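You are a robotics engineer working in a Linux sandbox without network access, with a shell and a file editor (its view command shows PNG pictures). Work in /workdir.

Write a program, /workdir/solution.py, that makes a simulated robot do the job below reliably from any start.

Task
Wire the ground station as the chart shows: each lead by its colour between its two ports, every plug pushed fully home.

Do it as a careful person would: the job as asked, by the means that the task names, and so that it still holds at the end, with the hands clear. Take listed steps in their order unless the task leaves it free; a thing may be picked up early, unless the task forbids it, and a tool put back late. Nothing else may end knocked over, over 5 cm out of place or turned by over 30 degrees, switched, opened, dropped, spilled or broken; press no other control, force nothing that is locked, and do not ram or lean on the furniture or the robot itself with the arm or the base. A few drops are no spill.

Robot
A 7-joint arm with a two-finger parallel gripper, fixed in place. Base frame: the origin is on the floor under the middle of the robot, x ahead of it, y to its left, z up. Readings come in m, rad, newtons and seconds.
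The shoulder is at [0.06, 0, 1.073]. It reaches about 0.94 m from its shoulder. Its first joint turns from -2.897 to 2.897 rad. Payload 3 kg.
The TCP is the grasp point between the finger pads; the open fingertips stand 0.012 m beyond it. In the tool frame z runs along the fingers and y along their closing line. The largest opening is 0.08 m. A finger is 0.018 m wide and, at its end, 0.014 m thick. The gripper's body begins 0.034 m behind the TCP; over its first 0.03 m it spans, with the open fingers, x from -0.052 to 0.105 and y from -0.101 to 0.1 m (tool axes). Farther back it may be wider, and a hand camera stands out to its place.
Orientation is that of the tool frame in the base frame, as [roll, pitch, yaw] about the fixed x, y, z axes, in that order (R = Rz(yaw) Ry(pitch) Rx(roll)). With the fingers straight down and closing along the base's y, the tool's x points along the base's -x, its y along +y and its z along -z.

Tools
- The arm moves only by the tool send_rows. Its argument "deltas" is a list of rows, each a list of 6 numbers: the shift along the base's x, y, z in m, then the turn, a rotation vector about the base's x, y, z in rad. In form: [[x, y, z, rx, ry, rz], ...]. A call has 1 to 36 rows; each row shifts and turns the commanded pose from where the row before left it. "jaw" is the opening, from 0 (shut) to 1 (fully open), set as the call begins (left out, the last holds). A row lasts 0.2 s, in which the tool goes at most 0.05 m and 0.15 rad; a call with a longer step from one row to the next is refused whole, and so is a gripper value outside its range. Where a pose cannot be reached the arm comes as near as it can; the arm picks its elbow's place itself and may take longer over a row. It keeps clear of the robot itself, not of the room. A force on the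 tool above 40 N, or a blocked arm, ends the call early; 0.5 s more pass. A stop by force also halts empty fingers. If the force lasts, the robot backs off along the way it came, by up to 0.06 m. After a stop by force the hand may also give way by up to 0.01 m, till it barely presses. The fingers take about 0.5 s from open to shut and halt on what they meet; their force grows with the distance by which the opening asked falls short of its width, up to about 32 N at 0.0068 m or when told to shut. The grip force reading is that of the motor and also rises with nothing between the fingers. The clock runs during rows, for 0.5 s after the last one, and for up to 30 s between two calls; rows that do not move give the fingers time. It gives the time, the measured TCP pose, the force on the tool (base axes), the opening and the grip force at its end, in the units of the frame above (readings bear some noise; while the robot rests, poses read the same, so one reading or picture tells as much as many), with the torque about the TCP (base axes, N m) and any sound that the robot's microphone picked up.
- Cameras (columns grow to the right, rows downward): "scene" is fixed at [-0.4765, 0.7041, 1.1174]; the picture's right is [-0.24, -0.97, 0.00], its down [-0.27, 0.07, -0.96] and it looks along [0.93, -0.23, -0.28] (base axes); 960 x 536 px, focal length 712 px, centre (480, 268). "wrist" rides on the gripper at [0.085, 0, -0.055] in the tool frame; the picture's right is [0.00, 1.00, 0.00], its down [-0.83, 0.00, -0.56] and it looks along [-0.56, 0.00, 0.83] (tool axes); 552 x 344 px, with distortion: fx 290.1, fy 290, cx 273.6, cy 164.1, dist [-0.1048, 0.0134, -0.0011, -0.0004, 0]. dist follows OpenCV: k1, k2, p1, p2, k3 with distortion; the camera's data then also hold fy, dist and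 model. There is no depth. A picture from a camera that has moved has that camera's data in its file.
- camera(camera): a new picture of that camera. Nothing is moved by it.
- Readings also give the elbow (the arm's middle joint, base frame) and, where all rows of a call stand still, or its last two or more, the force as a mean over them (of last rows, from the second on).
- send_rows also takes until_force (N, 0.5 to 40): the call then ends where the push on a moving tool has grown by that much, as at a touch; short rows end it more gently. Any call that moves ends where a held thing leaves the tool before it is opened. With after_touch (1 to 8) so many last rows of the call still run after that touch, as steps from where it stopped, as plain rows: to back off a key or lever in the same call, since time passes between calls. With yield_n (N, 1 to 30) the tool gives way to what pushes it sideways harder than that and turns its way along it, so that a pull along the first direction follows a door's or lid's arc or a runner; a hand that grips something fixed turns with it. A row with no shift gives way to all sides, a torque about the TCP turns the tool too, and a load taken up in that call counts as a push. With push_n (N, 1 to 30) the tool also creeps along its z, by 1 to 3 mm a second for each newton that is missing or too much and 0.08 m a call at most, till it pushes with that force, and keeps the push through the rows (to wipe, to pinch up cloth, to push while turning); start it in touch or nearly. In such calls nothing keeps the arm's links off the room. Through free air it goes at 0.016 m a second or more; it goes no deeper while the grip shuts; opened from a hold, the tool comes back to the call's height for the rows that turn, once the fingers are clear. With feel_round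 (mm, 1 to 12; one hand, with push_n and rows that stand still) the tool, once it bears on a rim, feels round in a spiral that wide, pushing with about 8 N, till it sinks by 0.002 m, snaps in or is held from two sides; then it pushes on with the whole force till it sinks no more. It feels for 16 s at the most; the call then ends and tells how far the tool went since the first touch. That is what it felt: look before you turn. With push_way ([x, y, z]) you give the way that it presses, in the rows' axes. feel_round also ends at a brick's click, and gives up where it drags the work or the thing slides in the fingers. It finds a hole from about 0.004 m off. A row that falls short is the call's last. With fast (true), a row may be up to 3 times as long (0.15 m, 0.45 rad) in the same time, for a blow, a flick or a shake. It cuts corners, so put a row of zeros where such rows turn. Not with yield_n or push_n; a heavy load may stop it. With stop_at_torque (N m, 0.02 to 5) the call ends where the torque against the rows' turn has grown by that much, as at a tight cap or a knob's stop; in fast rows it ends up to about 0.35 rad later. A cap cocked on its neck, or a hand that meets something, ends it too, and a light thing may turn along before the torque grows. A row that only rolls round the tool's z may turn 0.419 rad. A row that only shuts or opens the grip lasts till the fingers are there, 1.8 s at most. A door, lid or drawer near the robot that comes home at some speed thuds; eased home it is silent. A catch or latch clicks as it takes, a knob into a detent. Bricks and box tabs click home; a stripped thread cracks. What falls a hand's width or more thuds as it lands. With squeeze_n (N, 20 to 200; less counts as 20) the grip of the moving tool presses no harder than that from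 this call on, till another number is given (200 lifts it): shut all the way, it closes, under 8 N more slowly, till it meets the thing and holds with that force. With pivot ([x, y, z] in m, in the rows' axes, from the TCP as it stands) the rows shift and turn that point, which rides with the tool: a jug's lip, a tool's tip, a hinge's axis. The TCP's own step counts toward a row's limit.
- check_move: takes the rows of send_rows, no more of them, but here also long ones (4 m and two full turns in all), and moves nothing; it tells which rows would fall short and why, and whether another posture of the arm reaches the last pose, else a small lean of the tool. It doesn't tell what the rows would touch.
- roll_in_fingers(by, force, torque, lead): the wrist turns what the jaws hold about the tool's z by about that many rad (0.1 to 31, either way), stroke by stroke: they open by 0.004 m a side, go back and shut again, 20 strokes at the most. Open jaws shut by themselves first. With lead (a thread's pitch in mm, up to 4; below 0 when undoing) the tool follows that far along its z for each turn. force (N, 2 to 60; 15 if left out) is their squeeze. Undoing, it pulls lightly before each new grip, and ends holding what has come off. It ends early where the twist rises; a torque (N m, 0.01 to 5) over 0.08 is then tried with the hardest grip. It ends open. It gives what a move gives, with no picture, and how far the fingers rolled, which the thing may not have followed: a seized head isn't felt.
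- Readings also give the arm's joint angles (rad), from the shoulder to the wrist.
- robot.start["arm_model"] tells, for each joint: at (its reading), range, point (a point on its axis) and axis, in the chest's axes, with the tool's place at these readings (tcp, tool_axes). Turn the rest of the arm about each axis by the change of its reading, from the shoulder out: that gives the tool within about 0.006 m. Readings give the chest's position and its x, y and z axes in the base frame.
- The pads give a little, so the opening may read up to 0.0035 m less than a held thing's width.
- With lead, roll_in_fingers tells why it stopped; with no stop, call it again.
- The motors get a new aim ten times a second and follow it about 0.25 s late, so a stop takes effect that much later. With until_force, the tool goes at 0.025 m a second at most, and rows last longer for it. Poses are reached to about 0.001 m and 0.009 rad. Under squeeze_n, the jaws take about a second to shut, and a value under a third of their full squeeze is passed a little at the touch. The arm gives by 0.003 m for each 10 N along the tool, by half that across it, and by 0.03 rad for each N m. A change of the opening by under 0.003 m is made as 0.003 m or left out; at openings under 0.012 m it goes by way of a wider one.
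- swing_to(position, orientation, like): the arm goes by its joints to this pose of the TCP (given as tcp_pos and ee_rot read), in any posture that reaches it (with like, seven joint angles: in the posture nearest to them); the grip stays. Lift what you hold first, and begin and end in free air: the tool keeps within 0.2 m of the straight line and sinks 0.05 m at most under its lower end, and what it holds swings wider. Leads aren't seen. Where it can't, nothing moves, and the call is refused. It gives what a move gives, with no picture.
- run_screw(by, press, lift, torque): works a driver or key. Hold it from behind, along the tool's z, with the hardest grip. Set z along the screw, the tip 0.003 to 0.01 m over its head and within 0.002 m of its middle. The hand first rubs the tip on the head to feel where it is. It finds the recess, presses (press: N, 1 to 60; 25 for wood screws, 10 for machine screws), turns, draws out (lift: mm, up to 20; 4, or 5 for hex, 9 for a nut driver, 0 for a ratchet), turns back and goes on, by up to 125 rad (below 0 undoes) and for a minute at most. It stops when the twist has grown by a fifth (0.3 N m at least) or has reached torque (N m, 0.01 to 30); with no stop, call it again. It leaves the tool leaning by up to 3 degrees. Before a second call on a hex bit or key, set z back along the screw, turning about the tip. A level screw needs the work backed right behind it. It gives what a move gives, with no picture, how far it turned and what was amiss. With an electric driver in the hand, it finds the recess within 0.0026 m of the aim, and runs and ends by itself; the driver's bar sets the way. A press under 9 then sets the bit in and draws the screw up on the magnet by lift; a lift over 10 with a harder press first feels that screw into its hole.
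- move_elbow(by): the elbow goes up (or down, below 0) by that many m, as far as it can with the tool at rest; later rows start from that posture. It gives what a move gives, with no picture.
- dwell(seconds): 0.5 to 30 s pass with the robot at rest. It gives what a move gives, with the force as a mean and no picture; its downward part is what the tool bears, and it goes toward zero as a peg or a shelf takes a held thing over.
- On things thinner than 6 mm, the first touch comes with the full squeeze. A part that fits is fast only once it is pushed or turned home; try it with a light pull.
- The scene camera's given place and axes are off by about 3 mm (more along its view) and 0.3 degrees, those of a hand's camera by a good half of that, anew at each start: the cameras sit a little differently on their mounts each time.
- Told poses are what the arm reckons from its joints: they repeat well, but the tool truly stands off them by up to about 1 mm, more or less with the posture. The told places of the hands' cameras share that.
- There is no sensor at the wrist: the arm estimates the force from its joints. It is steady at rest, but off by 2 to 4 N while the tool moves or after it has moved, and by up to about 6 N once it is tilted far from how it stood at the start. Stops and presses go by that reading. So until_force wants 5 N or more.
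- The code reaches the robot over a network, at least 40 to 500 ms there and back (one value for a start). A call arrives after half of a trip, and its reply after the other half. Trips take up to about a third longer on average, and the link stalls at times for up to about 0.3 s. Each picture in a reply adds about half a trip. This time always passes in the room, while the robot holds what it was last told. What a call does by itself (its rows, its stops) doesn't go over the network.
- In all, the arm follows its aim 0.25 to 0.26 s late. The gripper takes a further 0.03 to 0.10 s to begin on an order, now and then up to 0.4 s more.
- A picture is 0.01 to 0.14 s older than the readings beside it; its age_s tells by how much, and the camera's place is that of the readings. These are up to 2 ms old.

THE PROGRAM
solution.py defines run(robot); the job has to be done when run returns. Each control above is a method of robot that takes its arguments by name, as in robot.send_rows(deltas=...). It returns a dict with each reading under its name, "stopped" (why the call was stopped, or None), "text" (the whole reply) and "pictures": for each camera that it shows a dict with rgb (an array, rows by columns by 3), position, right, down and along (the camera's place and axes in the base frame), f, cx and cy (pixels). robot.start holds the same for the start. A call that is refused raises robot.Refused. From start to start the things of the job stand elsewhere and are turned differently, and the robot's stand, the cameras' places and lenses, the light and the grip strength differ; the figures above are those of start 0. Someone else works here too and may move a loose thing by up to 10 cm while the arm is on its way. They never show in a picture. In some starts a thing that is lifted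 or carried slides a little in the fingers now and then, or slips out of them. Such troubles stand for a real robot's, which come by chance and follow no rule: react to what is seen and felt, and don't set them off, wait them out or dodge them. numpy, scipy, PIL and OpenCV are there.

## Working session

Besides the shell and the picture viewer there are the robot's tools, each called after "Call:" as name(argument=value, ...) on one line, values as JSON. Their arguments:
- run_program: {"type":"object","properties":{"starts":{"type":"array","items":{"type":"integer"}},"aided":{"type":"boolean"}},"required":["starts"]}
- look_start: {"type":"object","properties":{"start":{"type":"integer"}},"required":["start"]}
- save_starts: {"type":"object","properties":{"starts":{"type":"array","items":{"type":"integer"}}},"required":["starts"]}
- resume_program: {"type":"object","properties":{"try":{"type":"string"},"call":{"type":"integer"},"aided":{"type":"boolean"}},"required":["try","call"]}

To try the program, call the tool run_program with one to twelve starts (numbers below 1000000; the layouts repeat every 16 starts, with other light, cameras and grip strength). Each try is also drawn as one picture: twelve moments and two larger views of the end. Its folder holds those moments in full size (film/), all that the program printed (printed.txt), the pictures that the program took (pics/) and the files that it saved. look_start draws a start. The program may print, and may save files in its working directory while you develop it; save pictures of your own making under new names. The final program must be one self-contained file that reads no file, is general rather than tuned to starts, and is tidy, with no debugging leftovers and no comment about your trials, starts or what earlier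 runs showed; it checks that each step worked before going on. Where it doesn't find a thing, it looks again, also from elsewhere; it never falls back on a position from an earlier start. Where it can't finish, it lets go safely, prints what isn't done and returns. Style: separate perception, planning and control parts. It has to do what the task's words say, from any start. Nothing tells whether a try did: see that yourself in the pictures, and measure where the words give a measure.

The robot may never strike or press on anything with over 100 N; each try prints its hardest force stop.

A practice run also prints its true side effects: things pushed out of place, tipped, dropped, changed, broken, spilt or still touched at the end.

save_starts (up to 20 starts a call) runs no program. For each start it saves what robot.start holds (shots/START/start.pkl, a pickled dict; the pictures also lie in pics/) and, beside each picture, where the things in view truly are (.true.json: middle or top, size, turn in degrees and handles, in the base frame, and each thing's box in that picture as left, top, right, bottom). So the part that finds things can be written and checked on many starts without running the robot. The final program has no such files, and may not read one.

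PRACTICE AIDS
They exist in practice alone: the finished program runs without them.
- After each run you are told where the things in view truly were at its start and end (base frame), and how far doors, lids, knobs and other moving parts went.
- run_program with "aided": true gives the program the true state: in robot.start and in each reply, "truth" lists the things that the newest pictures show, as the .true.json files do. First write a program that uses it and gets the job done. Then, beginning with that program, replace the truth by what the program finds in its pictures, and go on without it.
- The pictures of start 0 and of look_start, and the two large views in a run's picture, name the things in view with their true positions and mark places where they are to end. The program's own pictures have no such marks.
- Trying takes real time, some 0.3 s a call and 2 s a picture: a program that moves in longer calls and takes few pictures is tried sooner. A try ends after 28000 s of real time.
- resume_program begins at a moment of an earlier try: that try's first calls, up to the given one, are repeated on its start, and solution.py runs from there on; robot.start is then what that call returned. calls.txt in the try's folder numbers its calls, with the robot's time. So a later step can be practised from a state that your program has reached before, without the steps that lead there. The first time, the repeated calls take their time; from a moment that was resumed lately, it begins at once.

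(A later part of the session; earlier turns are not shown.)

View /tmp/m.png

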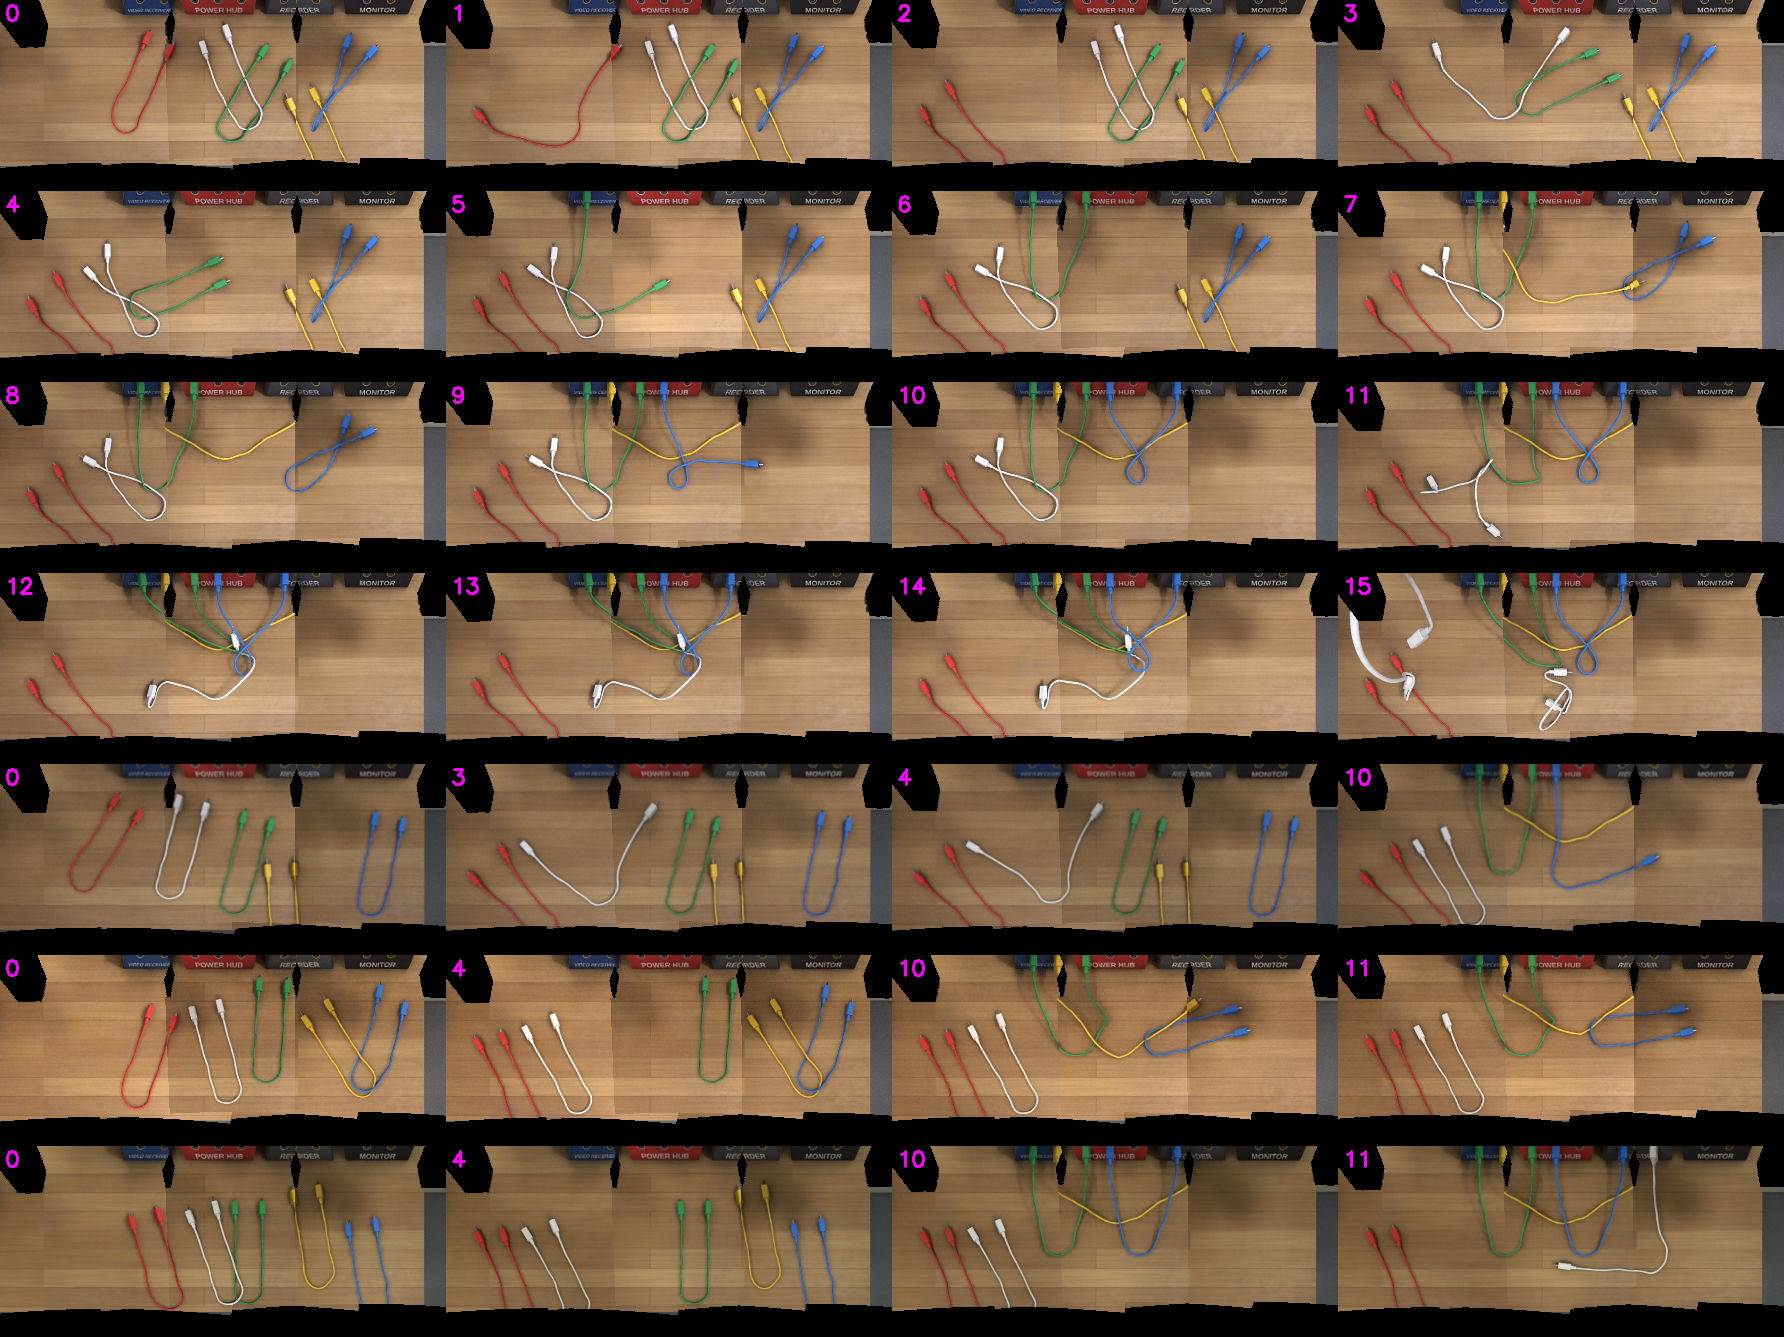

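```bash
cd /workdir && grep -l thud runs/*/log.txt; awk '/== map 2 /,/== map 3 /' runs/013_start118/log.txt | cut -c1-330; awk '/== map 10 /,/== map 12 /' runs/013_start118/log.txt | cut -c1-300
```

```text
runs/013_start118/log.txt
== map 2 10 r(-227,222 y27 m96) r(-171,167 y28 m95) g(329,119 y-28 m94) g(276,86 y-35 m93) b(464,65 y-22 m88) b(515,87 y-44 m88) y(393,179 y26 m93) y(336,200 y23 m92) w(199,43 y19 m91) w(148,78 y17 m91)
 choices [('white', 148, None, 0, 0.0)]
 send 10 {'jaw': 0.6} t 134.2 err [ 0.3  0.6 -0.4] 0.004 F [-0.4  0.2  1. ] w 0.0478   q [ 1.1  0.7  0.1  1.8 -0.3  0.4  0.3] 
  pic 21
 closer (148,79 y18 m94) [-0.5 -0.4 -0. ] 
 grasp 0.0  [0.31 0.2  0.  ] 0.015
 send 3 {'jaw': 0.29} t 135.7 err [ 0.1  0.8 -0.6] 0.006 F [-0.1 -1.3  2.6] w 0.0228   q [ 1.1  0.7  0.1  1.8 -0.3  0.4  0.3] 
 send 1 {'until_force': 7} t 137.8 err [ 0.8  0.5 -0. ] 0.006 F [-0.9 -0.9  2.2] w 0.0228   q [ 1.1  0.8  0.1  1.8 -0.3  0.3  0.3] 
 send 1 {'jaw': 0.0} t 138.8 err [ 0.7  0.4 -0.2] 0.006 F [-0.6 -1.   1.8] w 0.012   q [ 1.1  0.8  0.1  1.8 -0.3  0.3  0.3] 
 send 1 {'until_force': 7} t 139.6 err [ 0.9  0.9 -0.4] 0.0 F [-1.6 -1.3  1.5] w 0.012   q [ 1.1  0.8  0.1  1.8 -0.3  0.3  0.3] 
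 send 1 {'until_force': 7} t 140.6 err [ 0.5  0.  -0.2] 0.0 F [-1.1 -0.1 -1.2] w 0.012   q [ 1.1  0.8  0.1  1.8 -0.3  0.4  0.3] 
 send 2 {'until_force': 7} t 143.3 err [ 0.7  0.1 -0.8] 0.002 F [ 0.1  0.7 -1.1] w 0.012   q [ 1.1  0.6  0.1  2.  -0.3  0.4  0.4] 
NOTE rest [-121.  171.]
 send 7 {'until_force': 7} t 154.9 err [ 0.5  0.4 -0.4] 0.007 F [ 0.8 -2.1 -0.4] w 0.012   q [ 1.6  1.   0.   1.2 -0.2  0.8  1. ] 
 send 2 {'until_force': 7} t 157.4 err [-0.1  0.4 -0.2] 0.01 F [-0.1 -0.5  0.8] w 0.012   q [ 1.6  1.   0.   1.3 -0.3  0.7  1. ] 
 send 1 {'until_force': 7} t 158.4 err [0.3 0.3 0.2] 0.008 F [-1.3 -0.1  1.2] w 0.012   q [ 1.6  1.1  0.   1.3 -0.3  0.7  1. ] 
 send 1 {'jaw': 0.29} t 159.4 err [0.2 0.2 0. ] 0.008 F [-1.3 -0.2  1.1] w 0.0232   q [ 1.6  1.1  0.   1.3 -0.3  0.7  1. ] 
 send 4 {} t 160.8 err [ 0.8  0.2 -1.1] 0.008 F [-0.2 -0.5  0.6] w 0.023 thud  q [ 1.6  0.8  0.1  1.4 -0.2  0.9  1. ] 
 send 4 {'jaw': 1} t 162.3 err [-0.8  0.6 -1.5] 0.005 F [ 0.5 -1.1 -1.7] w 0.08   q [1.4 0.8 0.2 1.1 0.  1.4 0.8] 
  pic 22
 send 6 {'jaw': 1} t 165.0 err [-0.2  1.7 -0.3] 0.003 F [ 0.8 -2.  -0.4] w 0.08   q [1.1 0.3 0.1 1.9 0.1 1.2 0.3] 
  pic 23
 send 6 {'jaw': 1} t 167.1 err [ 0.6  0.6 -0.5] 0.004 F [ 0.5 -2.1 -1.1] w 0.08   q [ 0.8  0.2 -0.1  2.1 -0.   1.2 -0.1] 
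  pic 24
== map 3 10 r(-227,222 y27 m96) r(-171,167 y28 m95) g(302,143 y-66 m94) g(253,89 y-69 m93) b(464,65 y-22 m88) b(515,87 y-44 m88) y(393,179 y27 m93) y(336,200 y23 m92) w(-84,83 y19 m89) w(196,49 y-37 m88)
== map 10 4 r(-171,167 y28 m95) r(-226,222 y27 m95) w(-64,111 y-7 m91) w(-103,145 y61 m89)
 choices [('white', -63, 9, 0, 0.0)]
 send 7 {'jaw': 0.6} t 485.0 err [1.1 1.2 1.7] 0.006 F [-0.5 -1.   1. ] w 0.048   q [ 1.3  1.   0.3  1.3 -0.5  0.8  1.1] 
  pic 53
 closer (-64,110 y-7 m94) [ 0.3 -0.  -0. ] 
 grasp 0.0  [-0.12  0.2   0.  ] 0.015
 send 3 {'jaw': 0.29} t 487.0 err [1.2 1.5 1.6] 0.004 F [-0.6 -0.6  0.4] w 0.023   q [ 1.3  1.   0.2  1.3 -0.5  0.8  1.2] 
 send 1 {} t 488.0 err [1.4 1.1 1.2] 0.003 F [-0.2  0.4  0.9] w 0.023   q [ 1.3  1.   0.2  1.3 -0.5  0.8  1.2] 
 send 1 {'until_force': 7} t 490.2 err [1.4 1.5 1.3] 0.004 F [-0.8 -0.3  0.9] w 0.023   q [ 1.4  1.1  0.2  1.2 -0.5  0.7  1.2] 
 send 1 {'jaw': 0.0} t 491.4 err [1.3 1.3 1.2] 0.002 F [-1.  -0.1  0.5] w 0.012   q [ 1.4  1.1  0.2  1.2 -0.5  0.7  1.2] 
 hold [-0.   0.  -8.3] -12 [[-64.0, 240.0], [612.0, 240.0]]
 send 1 {'until_force': 7} t 492.7 err [1.4 1.2 1.3] 0.005 F [-0.1 -1.2 -0.2] w 0.012   q [ 1.4  1.1  0.2  1.3 -0.5  0.8  1.2] 
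 send 2 {'until_force': 7} t 495.3 err [1.5 1.  0.9] 0.003 F [-0.3  1.3 -1. ] w 0.012   q [ 1.3  1.   0.3  1.3 -0.5  0.8  1.1] 
 send 4 {'until_force': 7} t 501.2 err [1.7 0.9 1.4] 0.005 F [ 1.6  0.3 -0.5] w 0.012   q [ 1.2  0.8  0.5  1.6 -0.3  0.9  1. ] 
 send 17 {'until_force': 7} t 522.5 err [-131.6  136.2    1.7] 0.01 F [-1.4  3.1 -0.6] w 0.012  stopped in row 13: the force on the tool changed by as much as was asked; the commanded pose now lies on the row's line, as far along as the tool got q [ 0.4  0.3  0.4  2.4 -0.2  0.6  0.2] 
 send 5 {'until_force': 7} t 524.5 err [-118.9  124.1    1.5] 0.011 F [-0.5  5.3 -2.1] w 0.012  stopped in row 1: the force on the tool changed by as much as was asked; the commanded pose now lies on the row's line, as far along as the tool got q [ 0.4  0.3  0.4  2.4 -0.2  0.6  0.2] 
 REFUSED 0.012
 send 1 {'until_force': 7} t 525.5 err [-0.4 -1.   0.2] 0.0 F [-0.3  5.2 -2.2] w 0.012   q [ 0.4  0.3  0.4  2.4 -0.2  0.6  0.2] 
NOTE rest [-101.  202.]
 send 14 {'until_force': 7} t 548.0 err [-0.8 -3.2 -0.9] 0.01 F [-0.6 -1.3  1.2] w 0.012   q [ 1.4  0.9  0.3  1.5 -0.5  0.7  1.2] 
 send 4 {'until_force': 7} t 584.7 err [-0.8 -3.4 -0.6] 0.012 F [-0.4 -0.6  0.1] w 0.012   q [ 1.4  0.7  0.3  1.5 -0.4  0.9  1.1] 
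 send 4 {'until_force': 7} t 592.2 err [-0.3 -2.6 -0.8] 0.012 F [0.5 0.4 2.3] w 0.012   q [ 1.4  0.9  0.3  1.5 -0.5  0.7  1.2] 
 send 2 {'until_force': 7} t 594.9 err [-0.4 -3.5 -0.7] 0.013 F [-0.4  0.1  1.8] w 0.012   q [ 1.4  0.9  0.2  1.5 -0.6  0.6  1.2] 
 send 1 {'until_force': 7} t 596.1 err [-0.4 -2.8  1.3] 0.013 F [ 0.8 -0.4  4.4] w 0.012   q [ 1.4  1.   0.2  1.5 -0.6  0.6  1.2] 
 send 1 {'jaw': 0.29} t 597.4 err [-0.7 -2.   0.6] 0.009 F [-0.7  1.   3.7] w 0.0228   q [ 1.5  1.   0.2  1.5 -0.6  0.6  1.2] 
 send 4 {} t 599.0 err [-0.4 -3.6 -1. ] 0.009 F [-0.4 -0.3  2. ] w 0.0228   q [ 1.4  0.7  0.3  1.6 -0.5  0.8  1.2] 
 send 4 {'jaw': 1} t 600.5 err [-1.3 -2.9  0.1] 0.013 F [ 0.9 -1.2 -1.4] w 0.08   q [ 1.2  0.8  0.5  1.2 -0.1  1.4  0.8] 
  pic 54
 send 6 {'jaw': 1} t 602.9 err [ 0.3 -2.9 -0.1] 0.015 F [ 1.6 -0.4 -1.4] w 0.08   q [ 0.7  0.3  0.5  1.9 -0.   1.2  0.4] 
  pic 55
 send 6 {'jaw': 1} t 606.0 err [-1.  -1.6 -0.3] 0.009 F [ 1.5 -1.4 -1.4] w 0.08   q [ 0.4  0.2  0.3  2.1 -0.1  1.2 -0. ] 
  pic 56
== map 11 4 r(-171,167 y29 m95) r(-226,222 y28 m95) w(38,295 y-133 m84) w(-93,193 y28 z14 p-4 m76)
 choices [('white', 38, 9, 0, 0.0)]
 send 34 {'jaw': 0.6} t 616.8 err [ 0.8 -3.1 -0.9] 0.009 F [-0.1 -1.2 -1.2] w 0.048   q [ 0.9  0.7  0.7  2.  -0.5  0.9 -2.8] 
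  pic 57
 closer (40,295 y-133 z9 p-2 m90) [ 0.7 -1.   1.7] 
 grasp 0.1  [3.96 0.16 0.  ] 0.0154
 send 3 {'jaw': 0.29} t 619.5 err [ 0.2 -2.4 -1.2] 0.011 F [ 0.2 -1.7  0.2] w 0.023   q [ 0.9  0.7  0.7  2.  -0.6  0.8 -2.8] 
 send 1 {} t 620.5 err [ 0.8 -3.  -1.8] 0.013 F [-0.1 -1.  -0.9] w 0.023   q [ 0.9  0.7  0.7  2.  -0.6  0.8 -2.8] 
 send 1 {} t 621.5 err [ 0.4 -2.6 -1.3] 0.013 F [-0.3 -0.9 -0.7] w 0.023   q [ 0.9  0.7  0.7  2.  -0.6  0.8 -2.8] 
 send 1 {'until_force': 7} t 623.6 err [ 0.8 -2.7 -2. ] 0.011 F [-0.1 -0.1  0.8] w 0.023   q [ 1.   0.8  0.6  2.  -0.7  0.8 -2.8] 
 send 1 {'jaw': 0.0} t 624.8 err [ 0.7 -2.7 -1.9] 0.011 F [0.2 0.  0.9] w 0.0146   q [ 1.   0.8  0.6  2.  -0.7  0.8 -2.8] 
 hold [ 1.   0.  -6.8] -11 [[38.0, 240.0], [612.0, 240.0]]
 send 1 {'until_force': 7} t 626.1 err [-0.  -3.2 -1.5] 0.013 F [ 0.7  0.8 -1.3] w 0.0146   q [ 0.9  0.8  0.6  2.  -0.6  0.8 -2.8] 
 send 2 {'until_force': 7} t 628.5 err [ 0.2 -2.9 -1.2] 0.011 F [-0.4  0.6 -0.8] w 0.0146   q [ 0.9  0.7  0.7  2.  -0.6  0.8 -2.8] 
 send 31 {'until_force': 7} t 635.5 err [ 1.8 -3.4 -1.3] 0.021 F [-0.3 -1.3  0. ] w 0.0146   q [ 1.5  0.6 -0.   1.9  0.2  0.7  0.6] 
 send 15 {'until_force': 7} t 659.2 err [-0.3  1.   0. ] 0.012 F [-1.9  2.9 -0.9] w 0.0146   q [ 0.8  0.4 -0.3  2.3  0.1  0.6 -0.4] 
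 send 4 {'until_force': 7} t 695.3 err [-0.7 -0.1 -0.1] 0.01 F [-0.8 -1.3 -0.4] w 0.0146   q [ 0.9  0.6 -0.3  2.   0.2  0.8 -0.3] 
 send 3 {'until_force': 7} t 699.2 err [-0.4 -0.3  0.1] 0.009 F [-1.7 -0.2  0.9] w 0.0146   q [ 0.8  0.7 -0.1  2.   0.3  0.3 -0.4] 
 send 1 {'until_force': 7} t 700.9 err [-0.7 -0.3 -0.3] 0.008 F [-0.6 -0.2  1.5] w 0.0146   q [ 0.8  0.7 -0.1  1.9  0.3  0.4 -0.4] 
 send 1 {} t 701.9 err [-0.6 -0.1 -0.4] 0.008 F [-0.6 -0.3  1.7] w 0.0146   q [ 0.8  0.7 -0.1  1.9  0.3  0.4 -0.4] 
  at [-0.1 18.5 -0.2] [-0.2  0.6  1.7] 0
 send 1 {'until_force': 7} t 703.5 err [-7.1 -7.  -2.2] 0.007 F [-0.9 -0.5  3. ] w 0.0146  stopped in row 1: the force on the tool changed by as much as was asked; the commanded pose now lies on the row's line, as far along as the tool got q [ 0.8  0.8 -0.1  1.8  0.3  0.4 -0.4] 
  at [ 0.2  8.4 -2. ] [-0.3  1.   3. ] 0
 send 8 {'push_n': 20} t 705.9 err [2.1 2.2 0.3] 0.017 F [-15.  -14.    0.8] w 0.0146   q [ 0.8  0.8 -0.1  1.8  0.3  0.4 -0.4] 
  at [ 0.1  5.4 -1.7] [-0.7 20.5  0.8] [-12.1 -11.3   0.2]
  at [ 0.1  5.4 -1.7] [-0.7 20.5  0.8] [-12.1 -11.3   0.2]
 send 1 {} t 706.9 err [ 2.2  2.  -0.2] 0.004 F [-7.4 -6.8 -1.7] w 0.0146   q [ 0.8  0.8 -0.1  1.8  0.3  0.4 -0.4] 
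  at [ 0.2  5.5 -1.8] [-0.4 10.  -1.7] 0
 send 1 {} t 707.9 err [-0.  -0.1 -1.2] 0.006 F [-6.7 -5.8 -3.8] w 0.0146   q [ 0.8  0.8 -0.1  1.8  0.3  0.4 -0.4] 
 send 10 {'push_n': 30} t 710.7 err [ 0.2  0.  -1. ] 0.014 F [-24.7 -21.9   2.8] w 0.0146   q [ 0.8  0.8 -0.1  1.8  0.3  0.4 -0.4] 
  at [ 0.2  5.3 -1.9] [-2.  33.   2.8] [-22.  -18.9   1.9]
 send 1 {} t 711.7 err [ 3.6  3.3 -0.5] 0.007 F [ -8.  -10.1  -3.4] w 0.0146   q [ 0.8  0.8 -0.1  1.8  0.3  0.4 -0.4] 
  at [ 0.1  5.4 -2. ] [ 1.5 12.8 -3.4] 0
 send 1 {} t 712.7 err [ 0.  -0.  -0.8] 0.009 F [-7.4 -9.  -5.1] w 0.0146   q [ 0.8  0.8 -0.1  1.8  0.3  0.4 -0.4] 
 send 10 {'push_n': 30} t 715.5 err [ 0.3  0.1 -0.6] 0.008 F [-23.2 -20.9   1.2] w 0.0146   q [ 0.8  0.8 -0.1  1.8  0.3  0.4 -0.4] 
  at [ 0.3  5.1 -1.6] [-1.6 31.2  1.2] [-21.5 -20.    0.7]
 send 1 {} t 716.5 err [ 3.4  3.1 -0.3] 0.002 F [-12.  -11.8  -2.9] w 0.0146   q [ 0.8  0.8 -0.1  1.8  0.3  0.4 -0.4] 
  at [ 0.2  5.2 -1.7] [-0.1 16.8 -2.9] 0
 done False  0.0052
 send 1 {} t 717.5 err [2.8 4.2 4.5] 0.023 F [0.2 0.3 0.7] w 0.0146   q [ 0.7  0.7 -0.1  1.9  0.3  0.3 -0.4] 
 REFUSED 0.0146
 send 3 {'until_force': 7} t 721.5 err [ 0.5 -0.1  0.5] 0.0 F [0.2 0.  1.6] w 0.0146   q [ 0.7  0.5 -0.1  2.2  0.3  0.2 -0.5] 
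NOTE rest [ 47. 232.]
 send 13 {'until_force': 7} t 742.9 err [-0.5 -0.5  0.1] 0.007 F [ 0.2 -0.8  0.2] w 0.0146   q [ 1.8  0.6 -0.3  2.   0.2  0.4  0.6] 
 send 2 {'until_force': 7} t 746.0 err [-0.7 -0.4  0.5] 0.007 F [-0.9  0.1  1.7] w 0.0146   q [ 1.8  0.7 -0.3  2.1  0.2  0.3  0.6] 
 send 1 {'until_force': 7} t 747.3 err [-0.4 -0.2  0.7] 0.005 F [-0.6 -1.2  4.1] w 0.0146   q [ 1.8  0.7 -0.3  2.1  0.2  0.3  0.6] 
 send 1 {'jaw': 0.29} t 748.5 err [-0.6 -0.2  0.4] 0.007 F [-1.1  0.2  2.6] w 0.0226   q [ 1.8  0.7 -0.3  2.1  0.2  0.3  0.6] 
 send 4 {} t 750.0 err [-0.7 -0.7  0. ] 0.005 F [ 0.6 -0.2  1.4] w 0.0226   q [ 1.9  0.4 -0.4  2.1  0.1  0.6  0.7] 
 send 4 {'jaw': 1} t 751.8 err [-0.8  0.   0.3] 0.004 F [ 1.4 -1.5 -0.3] w 0.0796   q [ 1.7  0.8 -0.2  1.1  0.4  1.5  0.6] 
  pic 58
 send 6 {'jaw': 1} t 754.2 err [-0.3 -1.  -0.3] 0.007 F [ 0.3 -1.2  0.1] w 0.0796   q [ 1.5  0.3 -0.4  1.9  0.2  1.2  0.2] 
  pic 59
 send 6 {'jaw': 1} t 757.4 err [-1.3  0.7  0.4] 0.004 F [ 0.5 -0.4 -0.2] w 0.0796   q [ 1.3  0.2 -0.6  2.1  0.1  1.2 -0.2] 
  pic 60
== map 12 4 r(-226,223 y27 m96) r(-171,167 y29 m95) w(31,230 y-16 z8 p-0 m79) w(218,130 y-159 z15 p-1 m75)
```

```bash
cd /workdir && for r in runs/01[0-3]*/log.txt; do echo $r $(grep -c . $r) $(grep -c thud $r) $(grep -c 'left the\|slip' $r); done; awk '/== map 6 /,/== map 7 /' runs/013_start124/log.txt | cut -c1-300; awk '/== map 17 /,/== map 18 /' runs/013_start124/log.txt | cut -c1-300; head -30 runs/013_start124/calls.txt | cut -c1-200
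```

```text
runs/010_start0/log.txt 587 0 0
runs/010_start1/log.txt 536 0 0
runs/010_start11/log.txt 680 0 0
runs/010_start14/log.txt 13 0 0
runs/010_start3/log.txt 549 0 0
runs/010_start5/log.txt 13 0 0
runs/010_start6/log.txt 667 0 1
runs/010_start9/log.txt 29 0 0
runs/013_start112/log.txt 588 0 0
runs/013_start114/log.txt 564 0 0
runs/013_start116/log.txt 570 0 0
runs/013_start117/log.txt 565 0 0
runs/013_start118/log.txt 942 1 0
runs/013_start119/log.txt 657 0 0
runs/013_start122/log.txt 568 0 0
runs/013_start124/log.txt 822 0 0
== map 6 8 r(-226,225 y28 m96) r(-171,169 y29 m94) b(511,166 y14 m93) b(570,150 y13 m91) y(420,146 y4 m94) y(241,163 y40 m92) w(-94,127 y-18 m89) w(-115,165 y27 m74)
 choices [('yellow', 240, 1, 0, 0.2)]
 send 11 {'jaw': 0.6} t 383.3 err [ 0.2 -0.3 -0. ] 0.007 F [0.4 1.8 1.3] w 0.0477   q [ 1.2  0.4 -0.1  2.3  0.4  0.3 -0.7] 
  pic 37
 closer (241,163 y40 m93) [0.8 0.1 0.2] 
 grasp 0.17  [0.7 0.2 0. ] 0.015
 send 3 {'jaw': 0.29} t 385.8 err [-0.6 -0.3 -1.1] 0.011 F [1.  0.2 0.9] w 0.0229   q [ 1.2  0.5 -0.   2.3  0.4  0.2 -0.7] 
 send 1 {} t 386.9 err [-0.1 -0.9 -1.1] 0.009 F [0.5 0.1 0.7] w 0.0229   q [ 1.2  0.5 -0.   2.3  0.4  0.2 -0.7] 
 send 1 {'until_force': 7} t 389.3 err [ 0.2 -1.  -0.7] 0.011 F [0.8 1.2 1.3] w 0.0229   q [ 1.2  0.6  0.   2.2  0.4  0.1 -0.7] 
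 send 1 {'jaw': 0.0} t 390.7 err [ 0.2 -0.9 -0.5] 0.008 F [0.8 1.5 1.5] w 0.0118   q [ 1.2  0.6  0.   2.2  0.4  0.1 -0.7] 
 hold [ 0.9  0.  -9. ] -11 [[241.0, 160.0], [-12.0, 160.0]]
 send 1 {'until_force': 7} t 392.1 err [ 0.1 -0.6 -0.8] 0.006 F [1.4 1.2 1.2] w 0.0118   q [ 1.2  0.6 -0.   2.2  0.4  0.2 -0.7] 
 send 2 {'until_force': 7} t 394.8 err [-0.2 -0.1 -1.1] 0.01 F [2.1 0.7 0.6] w 0.0118   q [ 1.2  0.5 -0.1  2.3  0.4  0.2 -0.7] 
 send 8 {'until_force': 7} t 397.3 err [-1.4 -0.7 -1. ] 0.013 F [0.8 1.  2. ] w 0.0118   q [ 1.5  0.6 -0.4  2.   0.3  0.8  0.1] 
 send 7 {'until_force': 7} t 408.4 err [-0.8 -0.3 -0.9] 0.014 F [1.7 1.5 1.2] w 0.0118   q [ 1.7  0.9 -0.3  1.4  0.3  1.   0.5] 
 send 2 {'until_force': 7} t 412.3 err [-0.5 -0.8 -0.3] 0.006 F [1.1 2.4 1.5] w 0.0118   q [ 1.6  0.9 -0.3  1.4  0.3  1.   0.4] 
 send 3 {'until_force': 7} t 415.8 err [-0.2 -0.8 -1.4] 0.004 F [1.4 1.4 1.2] w 0.0118   q [ 1.6  0.9 -0.4  1.5  0.3  0.6  0.4] 
 send 1 {'until_force': 7} t 417.7 err [-0.6 -0.8 -1.2] 0.004 F [0.8 1.6 2.2] w 0.0118   q [ 1.6  1.  -0.4  1.4  0.3  0.7  0.4] 
 send 1 {} t 418.9 err [-0.4 -0.9 -1. ] 0.002 F [1.  1.9 2. ] w 0.0118   q [ 1.6  1.  -0.4  1.4  0.3  0.7  0.4] 
  at [ 0.2 18.9 -0. ] [-0.6 -2.   2. ] 0
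 send 1 {'until_force': 7} t 420.7 err [-6.8 -6.3 -1.7] 0.008 F [2.6 3.7 0.9] w 0.0118  stopped in row 1: the force on the tool changed by as much as was asked; the commanded pose now lies on the row's line, as far along as the tool got q [ 1.6  1.1 -0.4  1.3  0.3  0.7  0.4] 
  at [-0.4  7.4 -0.7] [-0.8 -4.5  0.9] 0
 send 8 {'push_n': 20} t 423.2 err [2.4 2.8 0.2] 0.019 F [-10.3 -18.3   6. ] w 0.0118   q [ 1.6  1.1 -0.3  1.2  0.3  0.7  0.4] 
  at [-0.7  3.7 -0.5] [ 5.7 20.2  6. ] [ -8.6 -15.9   5.3]
  at [-0.7  3.7 -0.5] [ 5.7 20.2  6. ] [ -8.6 -15.9   5.3]
 send 1 {} t 424.4 err [ 1.3  2.5 -1.1] 0.009 F [-6.4 -5.6  1.2] w 0.0118   q [ 1.6  1.1 -0.3  1.3  0.3  0.7  0.4] 
  at [-0.7  4.  -0.7] [-0.5  8.5  1.2] 0
 send 1 {} t 425.6 err [-0.3  0.1 -0.6] 0.004 F [-6.2 -5.6  1.1] w 0.0118   q [ 1.6  1.1 -0.4  1.3  0.3  0.7  0.4] 
 send 10 {'push_n': 30} t 428.5 err [ 0.2  0.7 -0.4] 0.013 F [-17.  -25.1   6.6] w 0.0118   q [ 1.6  1.1 -0.3  1.2  0.3  0.7  0.4] 
  at [-0.7  3.4 -0.7] [ 5.8 29.7  6.6] [-16.5 -24.2   6.5]
 send 1 {} t 429.7 err [ 2.6  3.6 -1.2] 0.017 F [-9.3 -7.6  0.2] w 0.0118   q [ 1.6  1.1 -0.3  1.3  0.3  0.7  0.4] 
  at [-0.5  3.4 -0.9] [-1.2 12.   0.2] 0
 send 1 {} t 430.8 err [-0.3  0.3 -0.5] 0.007 F [-9.4 -7.4 -1.1] w 0.0118   q [ 1.6  1.1 -0.3  1.3  0.3  0.7  0.4] 
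 send 10 {'push_n': 30} t 433.8 err [-0.3  0.5 -0.4] 0.012 F [-19.2 -25.1   4. ] w 0.0118   q [ 1.6  1.1 -0.3  1.2  0.3  0.7  0.4] 
  at [-0.7  3.3 -0.8] [ 4.3 31.3  4. ] [-18.4 -23.1   3.4]
 send 1 {} t 435.0 err [ 3.   3.6 -0.6] 0.012 F [-11.   -6.7  -1.3] w 0.0118   q [ 1.6  1.1 -0.3  1.3  0.3  0.7  0.4] 
  at [-0.5  3.3 -0.8] [-3.  12.5 -1.3] 0
 done False  0.0033
 send 1 {} t 436.2 err [8.5 2.7 4.3] 0.023 F [1.9 1.9 0.8] w 0.0118   q [ 1.6  1.  -0.4  1.4  0.3  0.6  0.4] 
 REFUSED 0.0118
 send 3 {'until_force': 7} t 440.5 err [-0.7 -0.3 -0.7] 0.002 F [1.1 1.5 0.5] w 0.0118   q [ 1.7  0.8 -0.4  1.7  0.3  0.5  0.5] 
NOTE rest [196. 173.]
 send 4 {'until_force': 7} t 447.5 err [-0.5  0.5  0. ] 0.009 F [1.4 1.9 2.6] w 0.0118   q [ 1.6  0.6 -0.4  2.2  0.3  0.3  0.3] 
 send 2 {'until_force': 7} t 450.4 err [-0.9 -0.5 -0.4] 0.012 F [1.2 1.2 0.7] w 0.0118   q [ 1.6  0.6 -0.3  2.2  0.3  0.2  0.2] 
 send 1 {'until_force': 7} t 451.8 err [-0.8 -0.4  0.3] 0.01 F [2.  2.4 1.4] w 0.0118   q [ 1.6  0.6 -0.3  2.2  0.3  0.2  0.2] 
 send 1 {'jaw': 0.29} t 453.1 err [-1.  -0.5  0. ] 0.01 F [2.4 2.2 1.4] w 0.0229   q [ 1.6  0.6 -0.3  2.2  0.3  0.2  0.2] 
 send 4 {} t 454.9 err [-0.5 -1.   0.5] 0.011 F [1.  1.2 1.7] w 0.0229   q [ 1.8  0.3 -0.5  2.3  0.1  0.4  0.4] 
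 send 6 {'jaw': 1} t 457.8 err [ 0.1 -0.5  0.5] 0.005 F [1.2 1.3 0.6] w 0.0799   q [ 1.7  0.8 -0.3  1.1  0.4  1.5  0.6] 
  pic 38
 send 6 {'jaw': 1} t 461.4 err [-2.   0.9 -0.4] 0.005 F [0.8 1.3 2. ] w 0.0799   q [ 1.6  0.3 -0.5  1.9  0.3  1.2  0.2] 
  pic 39
 send 6 {'jaw': 1} t 464.3 err [-1.1  0.1  0.3] 0.006 F [0.4 3.2 1. ] w 0.0799   q [ 1.3  0.2 -0.7  2.1  0.1  1.2 -0.2] 
  pic 40
== map 7 8 r(-226,225 y28 m96) r(-172,169 y29 m94) b(511,165 y14 m93) b(570,151 y14 m90) y(298,184 y-33 m91) y(195,171 y-7 m91) w(-94,127 y-18 m89) w(-115,165 y27 m75)
== map 17 4 r(-171,170 y25 m95) r(-225,233 y11 m95) w(377,175 y176 z10 p4 m89)
NOTE emptied {7}
 choices [('white', 376, 7, 0, 0.0)]
 send 29 {'jaw': 0.6} t 1033.8 err [ 0.1 -1.1  0. ] 0.004 F [-0.2  0.5  2.7] w 0.0477   q [ 0.2  0.6  0.7  2.1 -0.4  0.9 -2.7] 
  pic 76
 closer (376,177 y176 z10 p2 m86) [-2.  -1.6  0.3] 
 grasp 0.0  [3.07 0.23 0.  ] 0.0172
 send 3 {'jaw': 0.29} t 1037.0 err [-0.4 -0.6  0.1] 0.004 F [0.9 2.1 2.3] w 0.0226   q [ 0.2  0.6  0.7  2.1 -0.5  0.8 -2.6] 
 send 1 {'until_force': 7} t 1039.5 err [-0.3 -0.6 -0.4] 0.007 F [0.4 2.6 3.7] w 0.0226   q [ 0.2  0.7  0.6  2.1 -0.6  0.8 -2.6] 
 send 1 {'jaw': 0.0} t 1041.0 err [-0.3 -0.7 -0.2] 0.006 F [0.6 2.7 3.7] w 0.0118   q [ 0.2  0.7  0.6  2.1 -0.6  0.8 -2.6] 
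 hold [-0.4 -0.  -7.1] -12 []
 send 1 {'until_force': 7} t 1042.7 err [-0.4 -0.6 -0. ] 0.004 F [0.  1.7 2.7] w 0.0118   q [ 0.2  0.7  0.6  2.1 -0.5  0.8 -2.6] 
 send 2 {'until_force': 7} t 1045.5 err [-0.7 -0.3 -0.1] 0.004 F [0.6 0.3 2.6] w 0.0118   q [ 0.2  0.6  0.7  2.1 -0.5  0.8 -2.6] 
 send 25 {'until_force': 7} t 1051.6 err [ 0.4 -1.5 -0.3] 0.004 F [-0.4  1.4  2.3] w 0.0118   q [ 0.8  0.6  0.1  2.  -0.   0.7  0.1] 
 send 3 {'until_force': 7} t 1055.8 err [ 0.1 -1.1  0.1] 0.006 F [ 0.  -0.2  2.1] w 0.0118   q [ 0.8  0.6  0.   2.  -0.1  0.3  0.1] 
 send 1 {'until_force': 7} t 1057.9 err [-0.1 -1.  -0.3] 0.007 F [-1.3  0.   2.6] w 0.0118   q [ 0.8  0.7  0.   1.9 -0.1  0.3  0.1] 
 send 1 {} t 1059.2 err [ 0.1 -1.6 -0.2] 0.006 F [-0.8  0.   2.6] w 0.0118   q [ 0.8  0.7  0.   1.9 -0.1  0.3  0.1] 
 send 1 {} t 1060.6 err [ 0.2 -1.4 -0.3] 0.007 F [-1.3 -0.3  2.5] w 0.0118   q [ 0.8  0.7  0.   1.9 -0.1  0.3  0.1] 
  at [ 0.1 18.8 -0.1] [-0.7  1.1  2.5] 0
 send 1 {'until_force': 7} t 1062.7 err [-8.5 -8.   0.3] 0.008 F [-3.4 -2.2  3.9] w 0.0118  stopped in row 1: the force on the tool changed by as much as was asked; the commanded pose now lies on the row's line, as far along as the tool got q [ 0.8  0.7  0.   1.9 -0.1  0.3  0.1] 
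  at [-1.4  9.9  0.5] [-0.8  4.   3.9] 0
 send 8 {'push_n': 20} t 1065.4 err [ 2.2  3.8 -0.8] 0.009 F [-18.  -14.8   6.8] w 0.0118   q [ 0.8  0.7  0.   1.8 -0.1  0.4  0.1] 
  at [-2.6  5.6 -0.3] [-2.2 23.2  6.8] [-13.2 -10.5   6.1]
  at [-2.6  5.6 -0.3] [-2.2 23.2  6.8] [-13.2 -10.5   6.1]
 send 1 {} t 1066.7 err [ 2.8  2.2 -0.1] 0.01 F [-8.6 -5.6  4.3] w 0.0118   q [ 0.8  0.7  0.   1.9 -0.1  0.4  0.1] 
  at [-2.5  5.5  0.6] [-2.1 10.   4.3] 0
 send 1 {} t 1068.1 err [ 0.2 -0.2  0.3] 0.008 F [-9.1 -5.7  4.9] w 0.0118   q [ 0.8  0.7  0.   1.9 -0.1  0.3  0.1] 
 send 10 {'push_n': 30} t 1071.2 err [ 0.4 -0.1 -0.1] 0.015 F [-22.6 -18.7   9.1] w 0.0118   q [ 0.8  0.7  0.   1.8 -0.1  0.4  0.1] 
  at [-0.9  5.3  0.2] [-2.7 29.2  9.1] [-22.  -18.4   9.4]
 send 1 {} t 1072.5 err [ 2.9  3.2 -0.9] 0.005 F [-13.2 -10.5   3.6] w 0.0118   q [ 0.8  0.7  0.   1.9 -0.1  0.4  0.1] 
  at [-1.5  5.4  0.7] [-1.9 16.8  3.6] 0
 send 1 {} t 1073.9 err [-0.7  0.5  0.1] 0.009 F [-13.8  -8.7   4.8] w 0.0118   q [ 0.8  0.7  0.   1.9 -0.1  0.3  0.1] 
 send 10 {'push_n': 30} t 1077.0 err [-0.6  0.5  0.2] 0.004 F [-24.3 -19.4   9.6] w 0.0118   q [ 0.8  0.7  0.   1.9 -0.1  0.4  0.1] 
  at [-1.6  5.5  0.6] [-3.4 30.9  9.6] [-23.3 -18.1   9.1]
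 send 1 {} t 1078.4 err [ 3.4  2.8 -0.6] 0.011 F [-12.2  -7.6   3.3] w 0.0118   q [ 0.8  0.7  0.   1.9 -0.1  0.3  0.1] 
  at [-1.6  5.7  1.4] [-3.2 14.   3.3] 0
 done False  0.0057
 send 1 {} t 1079.7 err [5.  2.8 2.4] 0.02 F [0.7 1.7 1.7] w 0.0118   q [ 0.8  0.7  0.   1.9 -0.1  0.3  0.1] 
 REFUSED 0.0118
 send 3 {'until_force': 7} t 1084.3 err [-0.5 -0.8  0. ] 0.003 F [0.4 1.1 2.8] w 0.0118   q [ 0.8  0.5  0.   2.2 -0.1  0.2  0.1] 
NOTE rest [413. 171.]
 send 2 {'until_force': 7} t 1087.2 err [ 0.7 -0.4  0. ] 0.015 F [0.1 0.7 1.8] w 0.0118   q [ 0.8  0.4  0.   2.4 -0.1  0.1  0.1] 
 send 2 {'until_force': 7} t 1090.2 err [ 0.5 -0.6 -0.2] 0.011 F [0.1 1.1 3.4] w 0.0118   q [ 0.8  0.5 -0.   2.4 -0.1 -0.   0.1] 
 send 1 {'until_force': 7} t 1091.8 err [ 0.2 -0.5  1.3] 0.011 F [0.6 1.5 5.8] w 0.0118   q [ 0.8  0.5 -0.   2.4 -0.1 -0.   0.1] 
 send 1 {'jaw': 0.29} t 1093.3 err [ 0.1 -0.6 -0.1] 0.011 F [0.6 1.3 2.1] w 0.0229   q [ 0.8  0.5 -0.   2.4 -0.1 -0.   0.2] 
 send 4 {} t 1095.3 err [ 0.1 -0.8 -0.8] 0.01 F [0.1 1.4 1.3] w 0.0229   q [ 0.8  0.1  0.1  2.5 -0.1  0.3  0.1] 
 send 4 {'jaw': 1} t 1097.3 err [-0.3 -1.  -0.1] 0.008 F [-0.8  1.3  1.7] w 0.0799   q [ 0.7  0.2  0.   2.1 -0.   1.2 -0.1] 
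  pic 77
 send 6 {'jaw': 1} t 1100.6 err [-0.3 -0.2 -0.1] 0.01 F [0.6 2.1 1.6] w 0.0799   q [0.9 0.3 0.2 1.9 0.  1.2 0.4] 
  pic 78
 send 6 {'jaw': 1} t 1104.1 err [-0.3 -0.4 -1. ] 0.007 F [-0.6  1.8  2.6] w 0.0799   q [ 1.3  0.8  0.3  1.1 -0.   1.4  0.8] 
  pic 79
== map 18 4 r(-225,233 y11 m95) r(-171,170 y24 m94) w(410,180 y-166 z11 p-8 m86) w(406,170 y21 z11 p-4 m69)
1 4.3 s send_rows
2 4.7 s camera
3 8.7 s send_rows
4 9.2 s camera
5 11.8 s send_rows
6 12.3 s camera
7 14.7 s send_rows
8 15.2 s camera
9 17.6 s send_rows
10 18.0 s camera
11 20.1 s send_rows
12 20.5 s camera
13 23.1 s send_rows
14 23.6 s camera
15 26.1 s send_rows
16 26.6 s camera
17 29.2 s send_rows
18 29.6 s camera
19 33.7 s send_rows
20 36.2 s send_rows
21 36.6 s camera
22 40.2 s send_rows
23 40.7 s camera
24 43.1 s send_rows
25 43.5 s camera
26 46.7 s send_rows
27 47.1 s camera
28 53.6 s send_rows
29 54.1 s camera
30 56.1 s send_rows
```

```bash
cd /workdir && for r in 112 114 116 117 118 119 122 124; do echo "# $r"; grep -E '^== map [0-5] |NOTE rest' runs/013_start$r/log.txt | head -10 | sed -E 's/ m[0-9]+\)/)/g' | cut -c1-220 | sed -n '1p;5,9p'; done
```

```text
# 112
== map 0 10 r(1,87 y-33) r(-49,54 y-33) g(292,108 y-16) g(234,91 y-16) b(582,107 y-13) b(523,95 y-13) y(346,201 y4) y(286,205 y3) w(93,56 y-14) w(152,74 y-16)
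== map 2 10 r(-236,223 y46) r(-172,166 y28) g(292,108 y-16) g(234,91 y-16) b(582,107 y-13) b(523,95 y-13) y(346,201 y4) y(286,205 y4) w(93,56 y-15) w(151,75 y165 z9 p2)
NOTE rest [-121.  162.]
== map 3 10 r(-237,222 y46) r(-172,165 y28) g(292,107 y-16) g(234,91 y-15) b(582,107 y-13) b(523,95 y-13) y(346,201 y4) y(286,205 y4) w(151,75 y-36) w(-123,155 y44)
NOTE rest [149.  76.]
== map 4 10 r(-237,223 y46) r(-172,166 y28) g(292,108 y-16) g(234,91 y-15) b(582,107 y-13) b(523,96 y-13) y(346,201 y4) y(286,205 y4) w(-122,153 y60) w(151,75 y-35)
# 114
== map 0 10 r(60,138 y-11) r(2,121 y-11) g(231,119 y20) g(287,98 y20) b(544,83 y-16) b(602,100 y-17) y(334,85 y9) y(393,75 y10) w(114,55 y-27) w(169,82 y-27)
== map 2 10 r(-242,168 y26) r(-168,159 y-7) g(231,119 y20) g(287,99 y20) b(544,83 y-16) b(602,100 y-17) y(334,85 y9) y(393,75 y9) w(114,55 y-26) w(169,82 y-27)
NOTE rest [-121.  172.]
== map 3 10 r(-242,167 y26) r(-168,159 y-7) g(231,119 y20) g(287,99 y20) b(602,100 y-18) b(544,84 y-16) y(334,85 y10) y(393,75 y10) w(-124,164 y48) w(167,84 y-38)
NOTE rest [-62. 153.]
== map 4 10 r(-242,167 y26) r(-168,159 y-6) g(231,119 y20) g(287,98 y20) b(602,100 y-18) b(544,83 y-16) y(393,75 y9) y(334,85 y10) w(-64,146 y21) w(-123,165 y32)
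# 116
== map 0 10 r(-11,141 y16) r(47,124 y17) g(274,109 y0) g(215,110 y4) b(525,145 y9) b(466,156 y10) y(344,84 y9) y(403,74 y9) w(119,128 y21) w(175,108 y15)
== map 2 10 r(-172,168 y20) r(-226,172 y27) g(274,109 y0) g(215,110 y4) b(466,156 y10) b(525,145 y9) y(344,84 y9) y(403,74 y9) w(119,128 y21) w(175,108 y15)
NOTE rest [-120.  172.]
== map 3 10 r(-172,168 y20) r(-225,172 y27) g(275,109 y0) g(216,109 y4) b(526,145 y9) b(467,156 y10) y(345,84 y9) y(404,74 y9) w(-122,164 y49) w(171,108 y-44)
NOTE rest [-61. 152.]
== map 4 10 r(-172,167 y20) r(-226,172 y27) g(274,109 y0) g(215,109 y4) b(526,146 y9) b(466,156 y10) y(344,84 y9) y(404,74 y9) w(-64,147 y23) w(-121,165 y31)
# 117
== map 0 10 r(6,53 y-3) g(288,82 y8) g(223,90 y14) b(502,151 y28) b(554,122 y28) y(387,84 y-16) y(332,61 y-20) w(205,157 y-33) w(155,124 y-34)
== map 2 10 r(-173,164 y44) g(224,90 y14) g(288,82 y8) b(554,122 y28) b(502,151 y28) y(332,61 y-20) y(388,84 y-16) w(-122,146 y44) w(203,157 y-61)
NOTE rest [-62. 142.]
== map 3 10 r(-172,164 y44) g(223,90 y14) g(288,81 y8) b(502,151 y28) b(554,122 y28) y(332,61 y-20) y(387,83 y-16) w(-61,138 y18) w(-122,148 y27)
== map 4 9 r(-173,164 y44) r(66,57 y-25) g(274,86 y-55) b(502,151 y28) b(554,122 y28) y(388,84 y-16) y(332,61 y-21) w(-61,138 y18) w(-122,148 y27)
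== map 5 8 r(-172,164 y44) r(65,58 y-25) b(554,122 y27) b(501,151 y28) y(332,61 y-20) y(387,84 y-16) w(-61,138 y19) w(-122,148 y27)
# 118
== map 0 10 r(74,83 y-25) r(19,58 y-25) g(329,119 y-28) g(276,86 y-35) b(464,65 y-22) b(515,87 y-44) y(393,178 y27) y(336,199 y23) w(148,78 y17) w(199,43 y19)
== map 2 10 r(-227,222 y27) r(-171,167 y28) g(329,119 y-28) g(276,86 y-35) b(464,65 y-22) b(515,87 y-44) y(393,179 y26) y(336,200 y23) w(199,43 y19) w(148,78 y17)
NOTE rest [-121.  171.]
== map 3 10 r(-227,222 y27) r(-171,167 y28) g(302,143 y-66) g(253,89 y-69) b(464,65 y-22) b(515,87 y-44) y(393,179 y27) y(336,200 y23) w(-84,83 y19) w(196,49 y-37)
NOTE rest [-91. 172.]
== map 4 10 r(-226,223 y27) r(-171,167 y28) g(184,175 y-65) g(171,126 y-67) b(464,65 y-22) b(515,87 y-43) y(393,179 y27) y(336,199 y23) w(-65,104 y1) w(-103,152 y-137)
# 119
== map 0 10 r(82,119 y-19) r(26,99 y-19) g(328,44 y-4) g(268,40 y-3) b(586,92 y-13) b(532,55 y-12) y(426,85 y30) y(377,119 y33) w(126,100 y14) w(184,85 y15)
== map 2 10 r(-172,156 y22) r(-226,168 y29) g(328,44 y-4) g(268,40 y-4) b(533,55 y-12) b(586,92 y-13) y(426,85 y31) y(377,119 y32) w(126,101 y15) w(184,86 y15)
NOTE rest [-121.  172.]
== map 3 10 r(-226,168 y29) r(-172,156 y22) g(328,44 y-5) g(268,41 y-4) b(586,92 y-13) b(532,56 y-13) y(377,120 y33) y(426,85 y31) w(-120,142 y53) w(180,87 y-45)
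NOTE rest [-61. 122.]
== map 4 10 r(-226,168 y29) r(-172,156 y22) g(328,44 y-4) g(268,40 y-4) b(533,55 y-13) b(586,92 y-13) y(377,119 y33) y(426,85 y30) w(-122,142 y28) w(-62,117 y21)
# 122
== map 0 10 r(-81,44 y-22) r(-26,65 y-22) g(330,95 y-19) g(273,78 y-13) b(576,137 y-23) b(520,116 y-22) y(400,94 y-16) y(458,110 y-16) w(136,91 y27) w(192,67 y28)
== map 2 10 r(-241,222 y45) r(-172,166 y26) g(330,95 y-19) g(273,78 y-13) b(576,137 y-22) b(520,116 y-22) y(458,110 y-16) y(400,94 y-16) w(136,91 y27) w(191,67 y27)
NOTE rest [-121.  173.]
== map 3 10 r(-241,222 y45) r(-172,166 y26) g(330,95 y-18) g(273,78 y-13) b(576,137 y-22) b(520,116 y-22) y(458,110 y-15) y(400,94 y-16) w(-123,166 y44) w(168,81 y-47)
NOTE rest [-61. 163.]
== map 4 10 r(-241,222 y45) r(-172,166 y27) g(330,95 y-19) g(273,78 y-13) b(576,137 y-23) b(520,116 y-22) y(458,109 y-15) y(400,94 y-16) w(-63,158 y27) w(-117,170 y31)
# 124
== map 0 10 r(-0,90 y17) r(57,72 y16) g(327,53 y16) g(269,71 y17) b(511,166 y14) b(570,151 y14) y(420,146 y4) y(360,150 y4) w(206,110 y17) w(148,127 y16)
== map 2 10 r(-227,225 y28) r(-172,169 y28) g(327,54 y16) g(269,71 y17) b(512,166 y14) b(570,150 y13) y(420,146 y4) y(360,150 y4) w(206,110 y16) w(148,127 y16)
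NOTE rest [-121.  172.]
== map 3 10 r(-226,225 y28) r(-172,169 y29) g(326,53 y16) g(269,71 y17) b(511,166 y14) b(570,151 y14) y(420,146 y4) y(360,150 y3) w(200,111 y-53) w(-94,116 y34)
NOTE rest [-111.  172.]
== map 4 10 r(-226,225 y28) r(-172,169 y29) g(327,54 y16) g(269,71 y17) b(512,166 y14) b(570,151 y13) y(420,146 y4) y(360,150 y4) w(-94,127 y-18) w(-116,165 y27)
```

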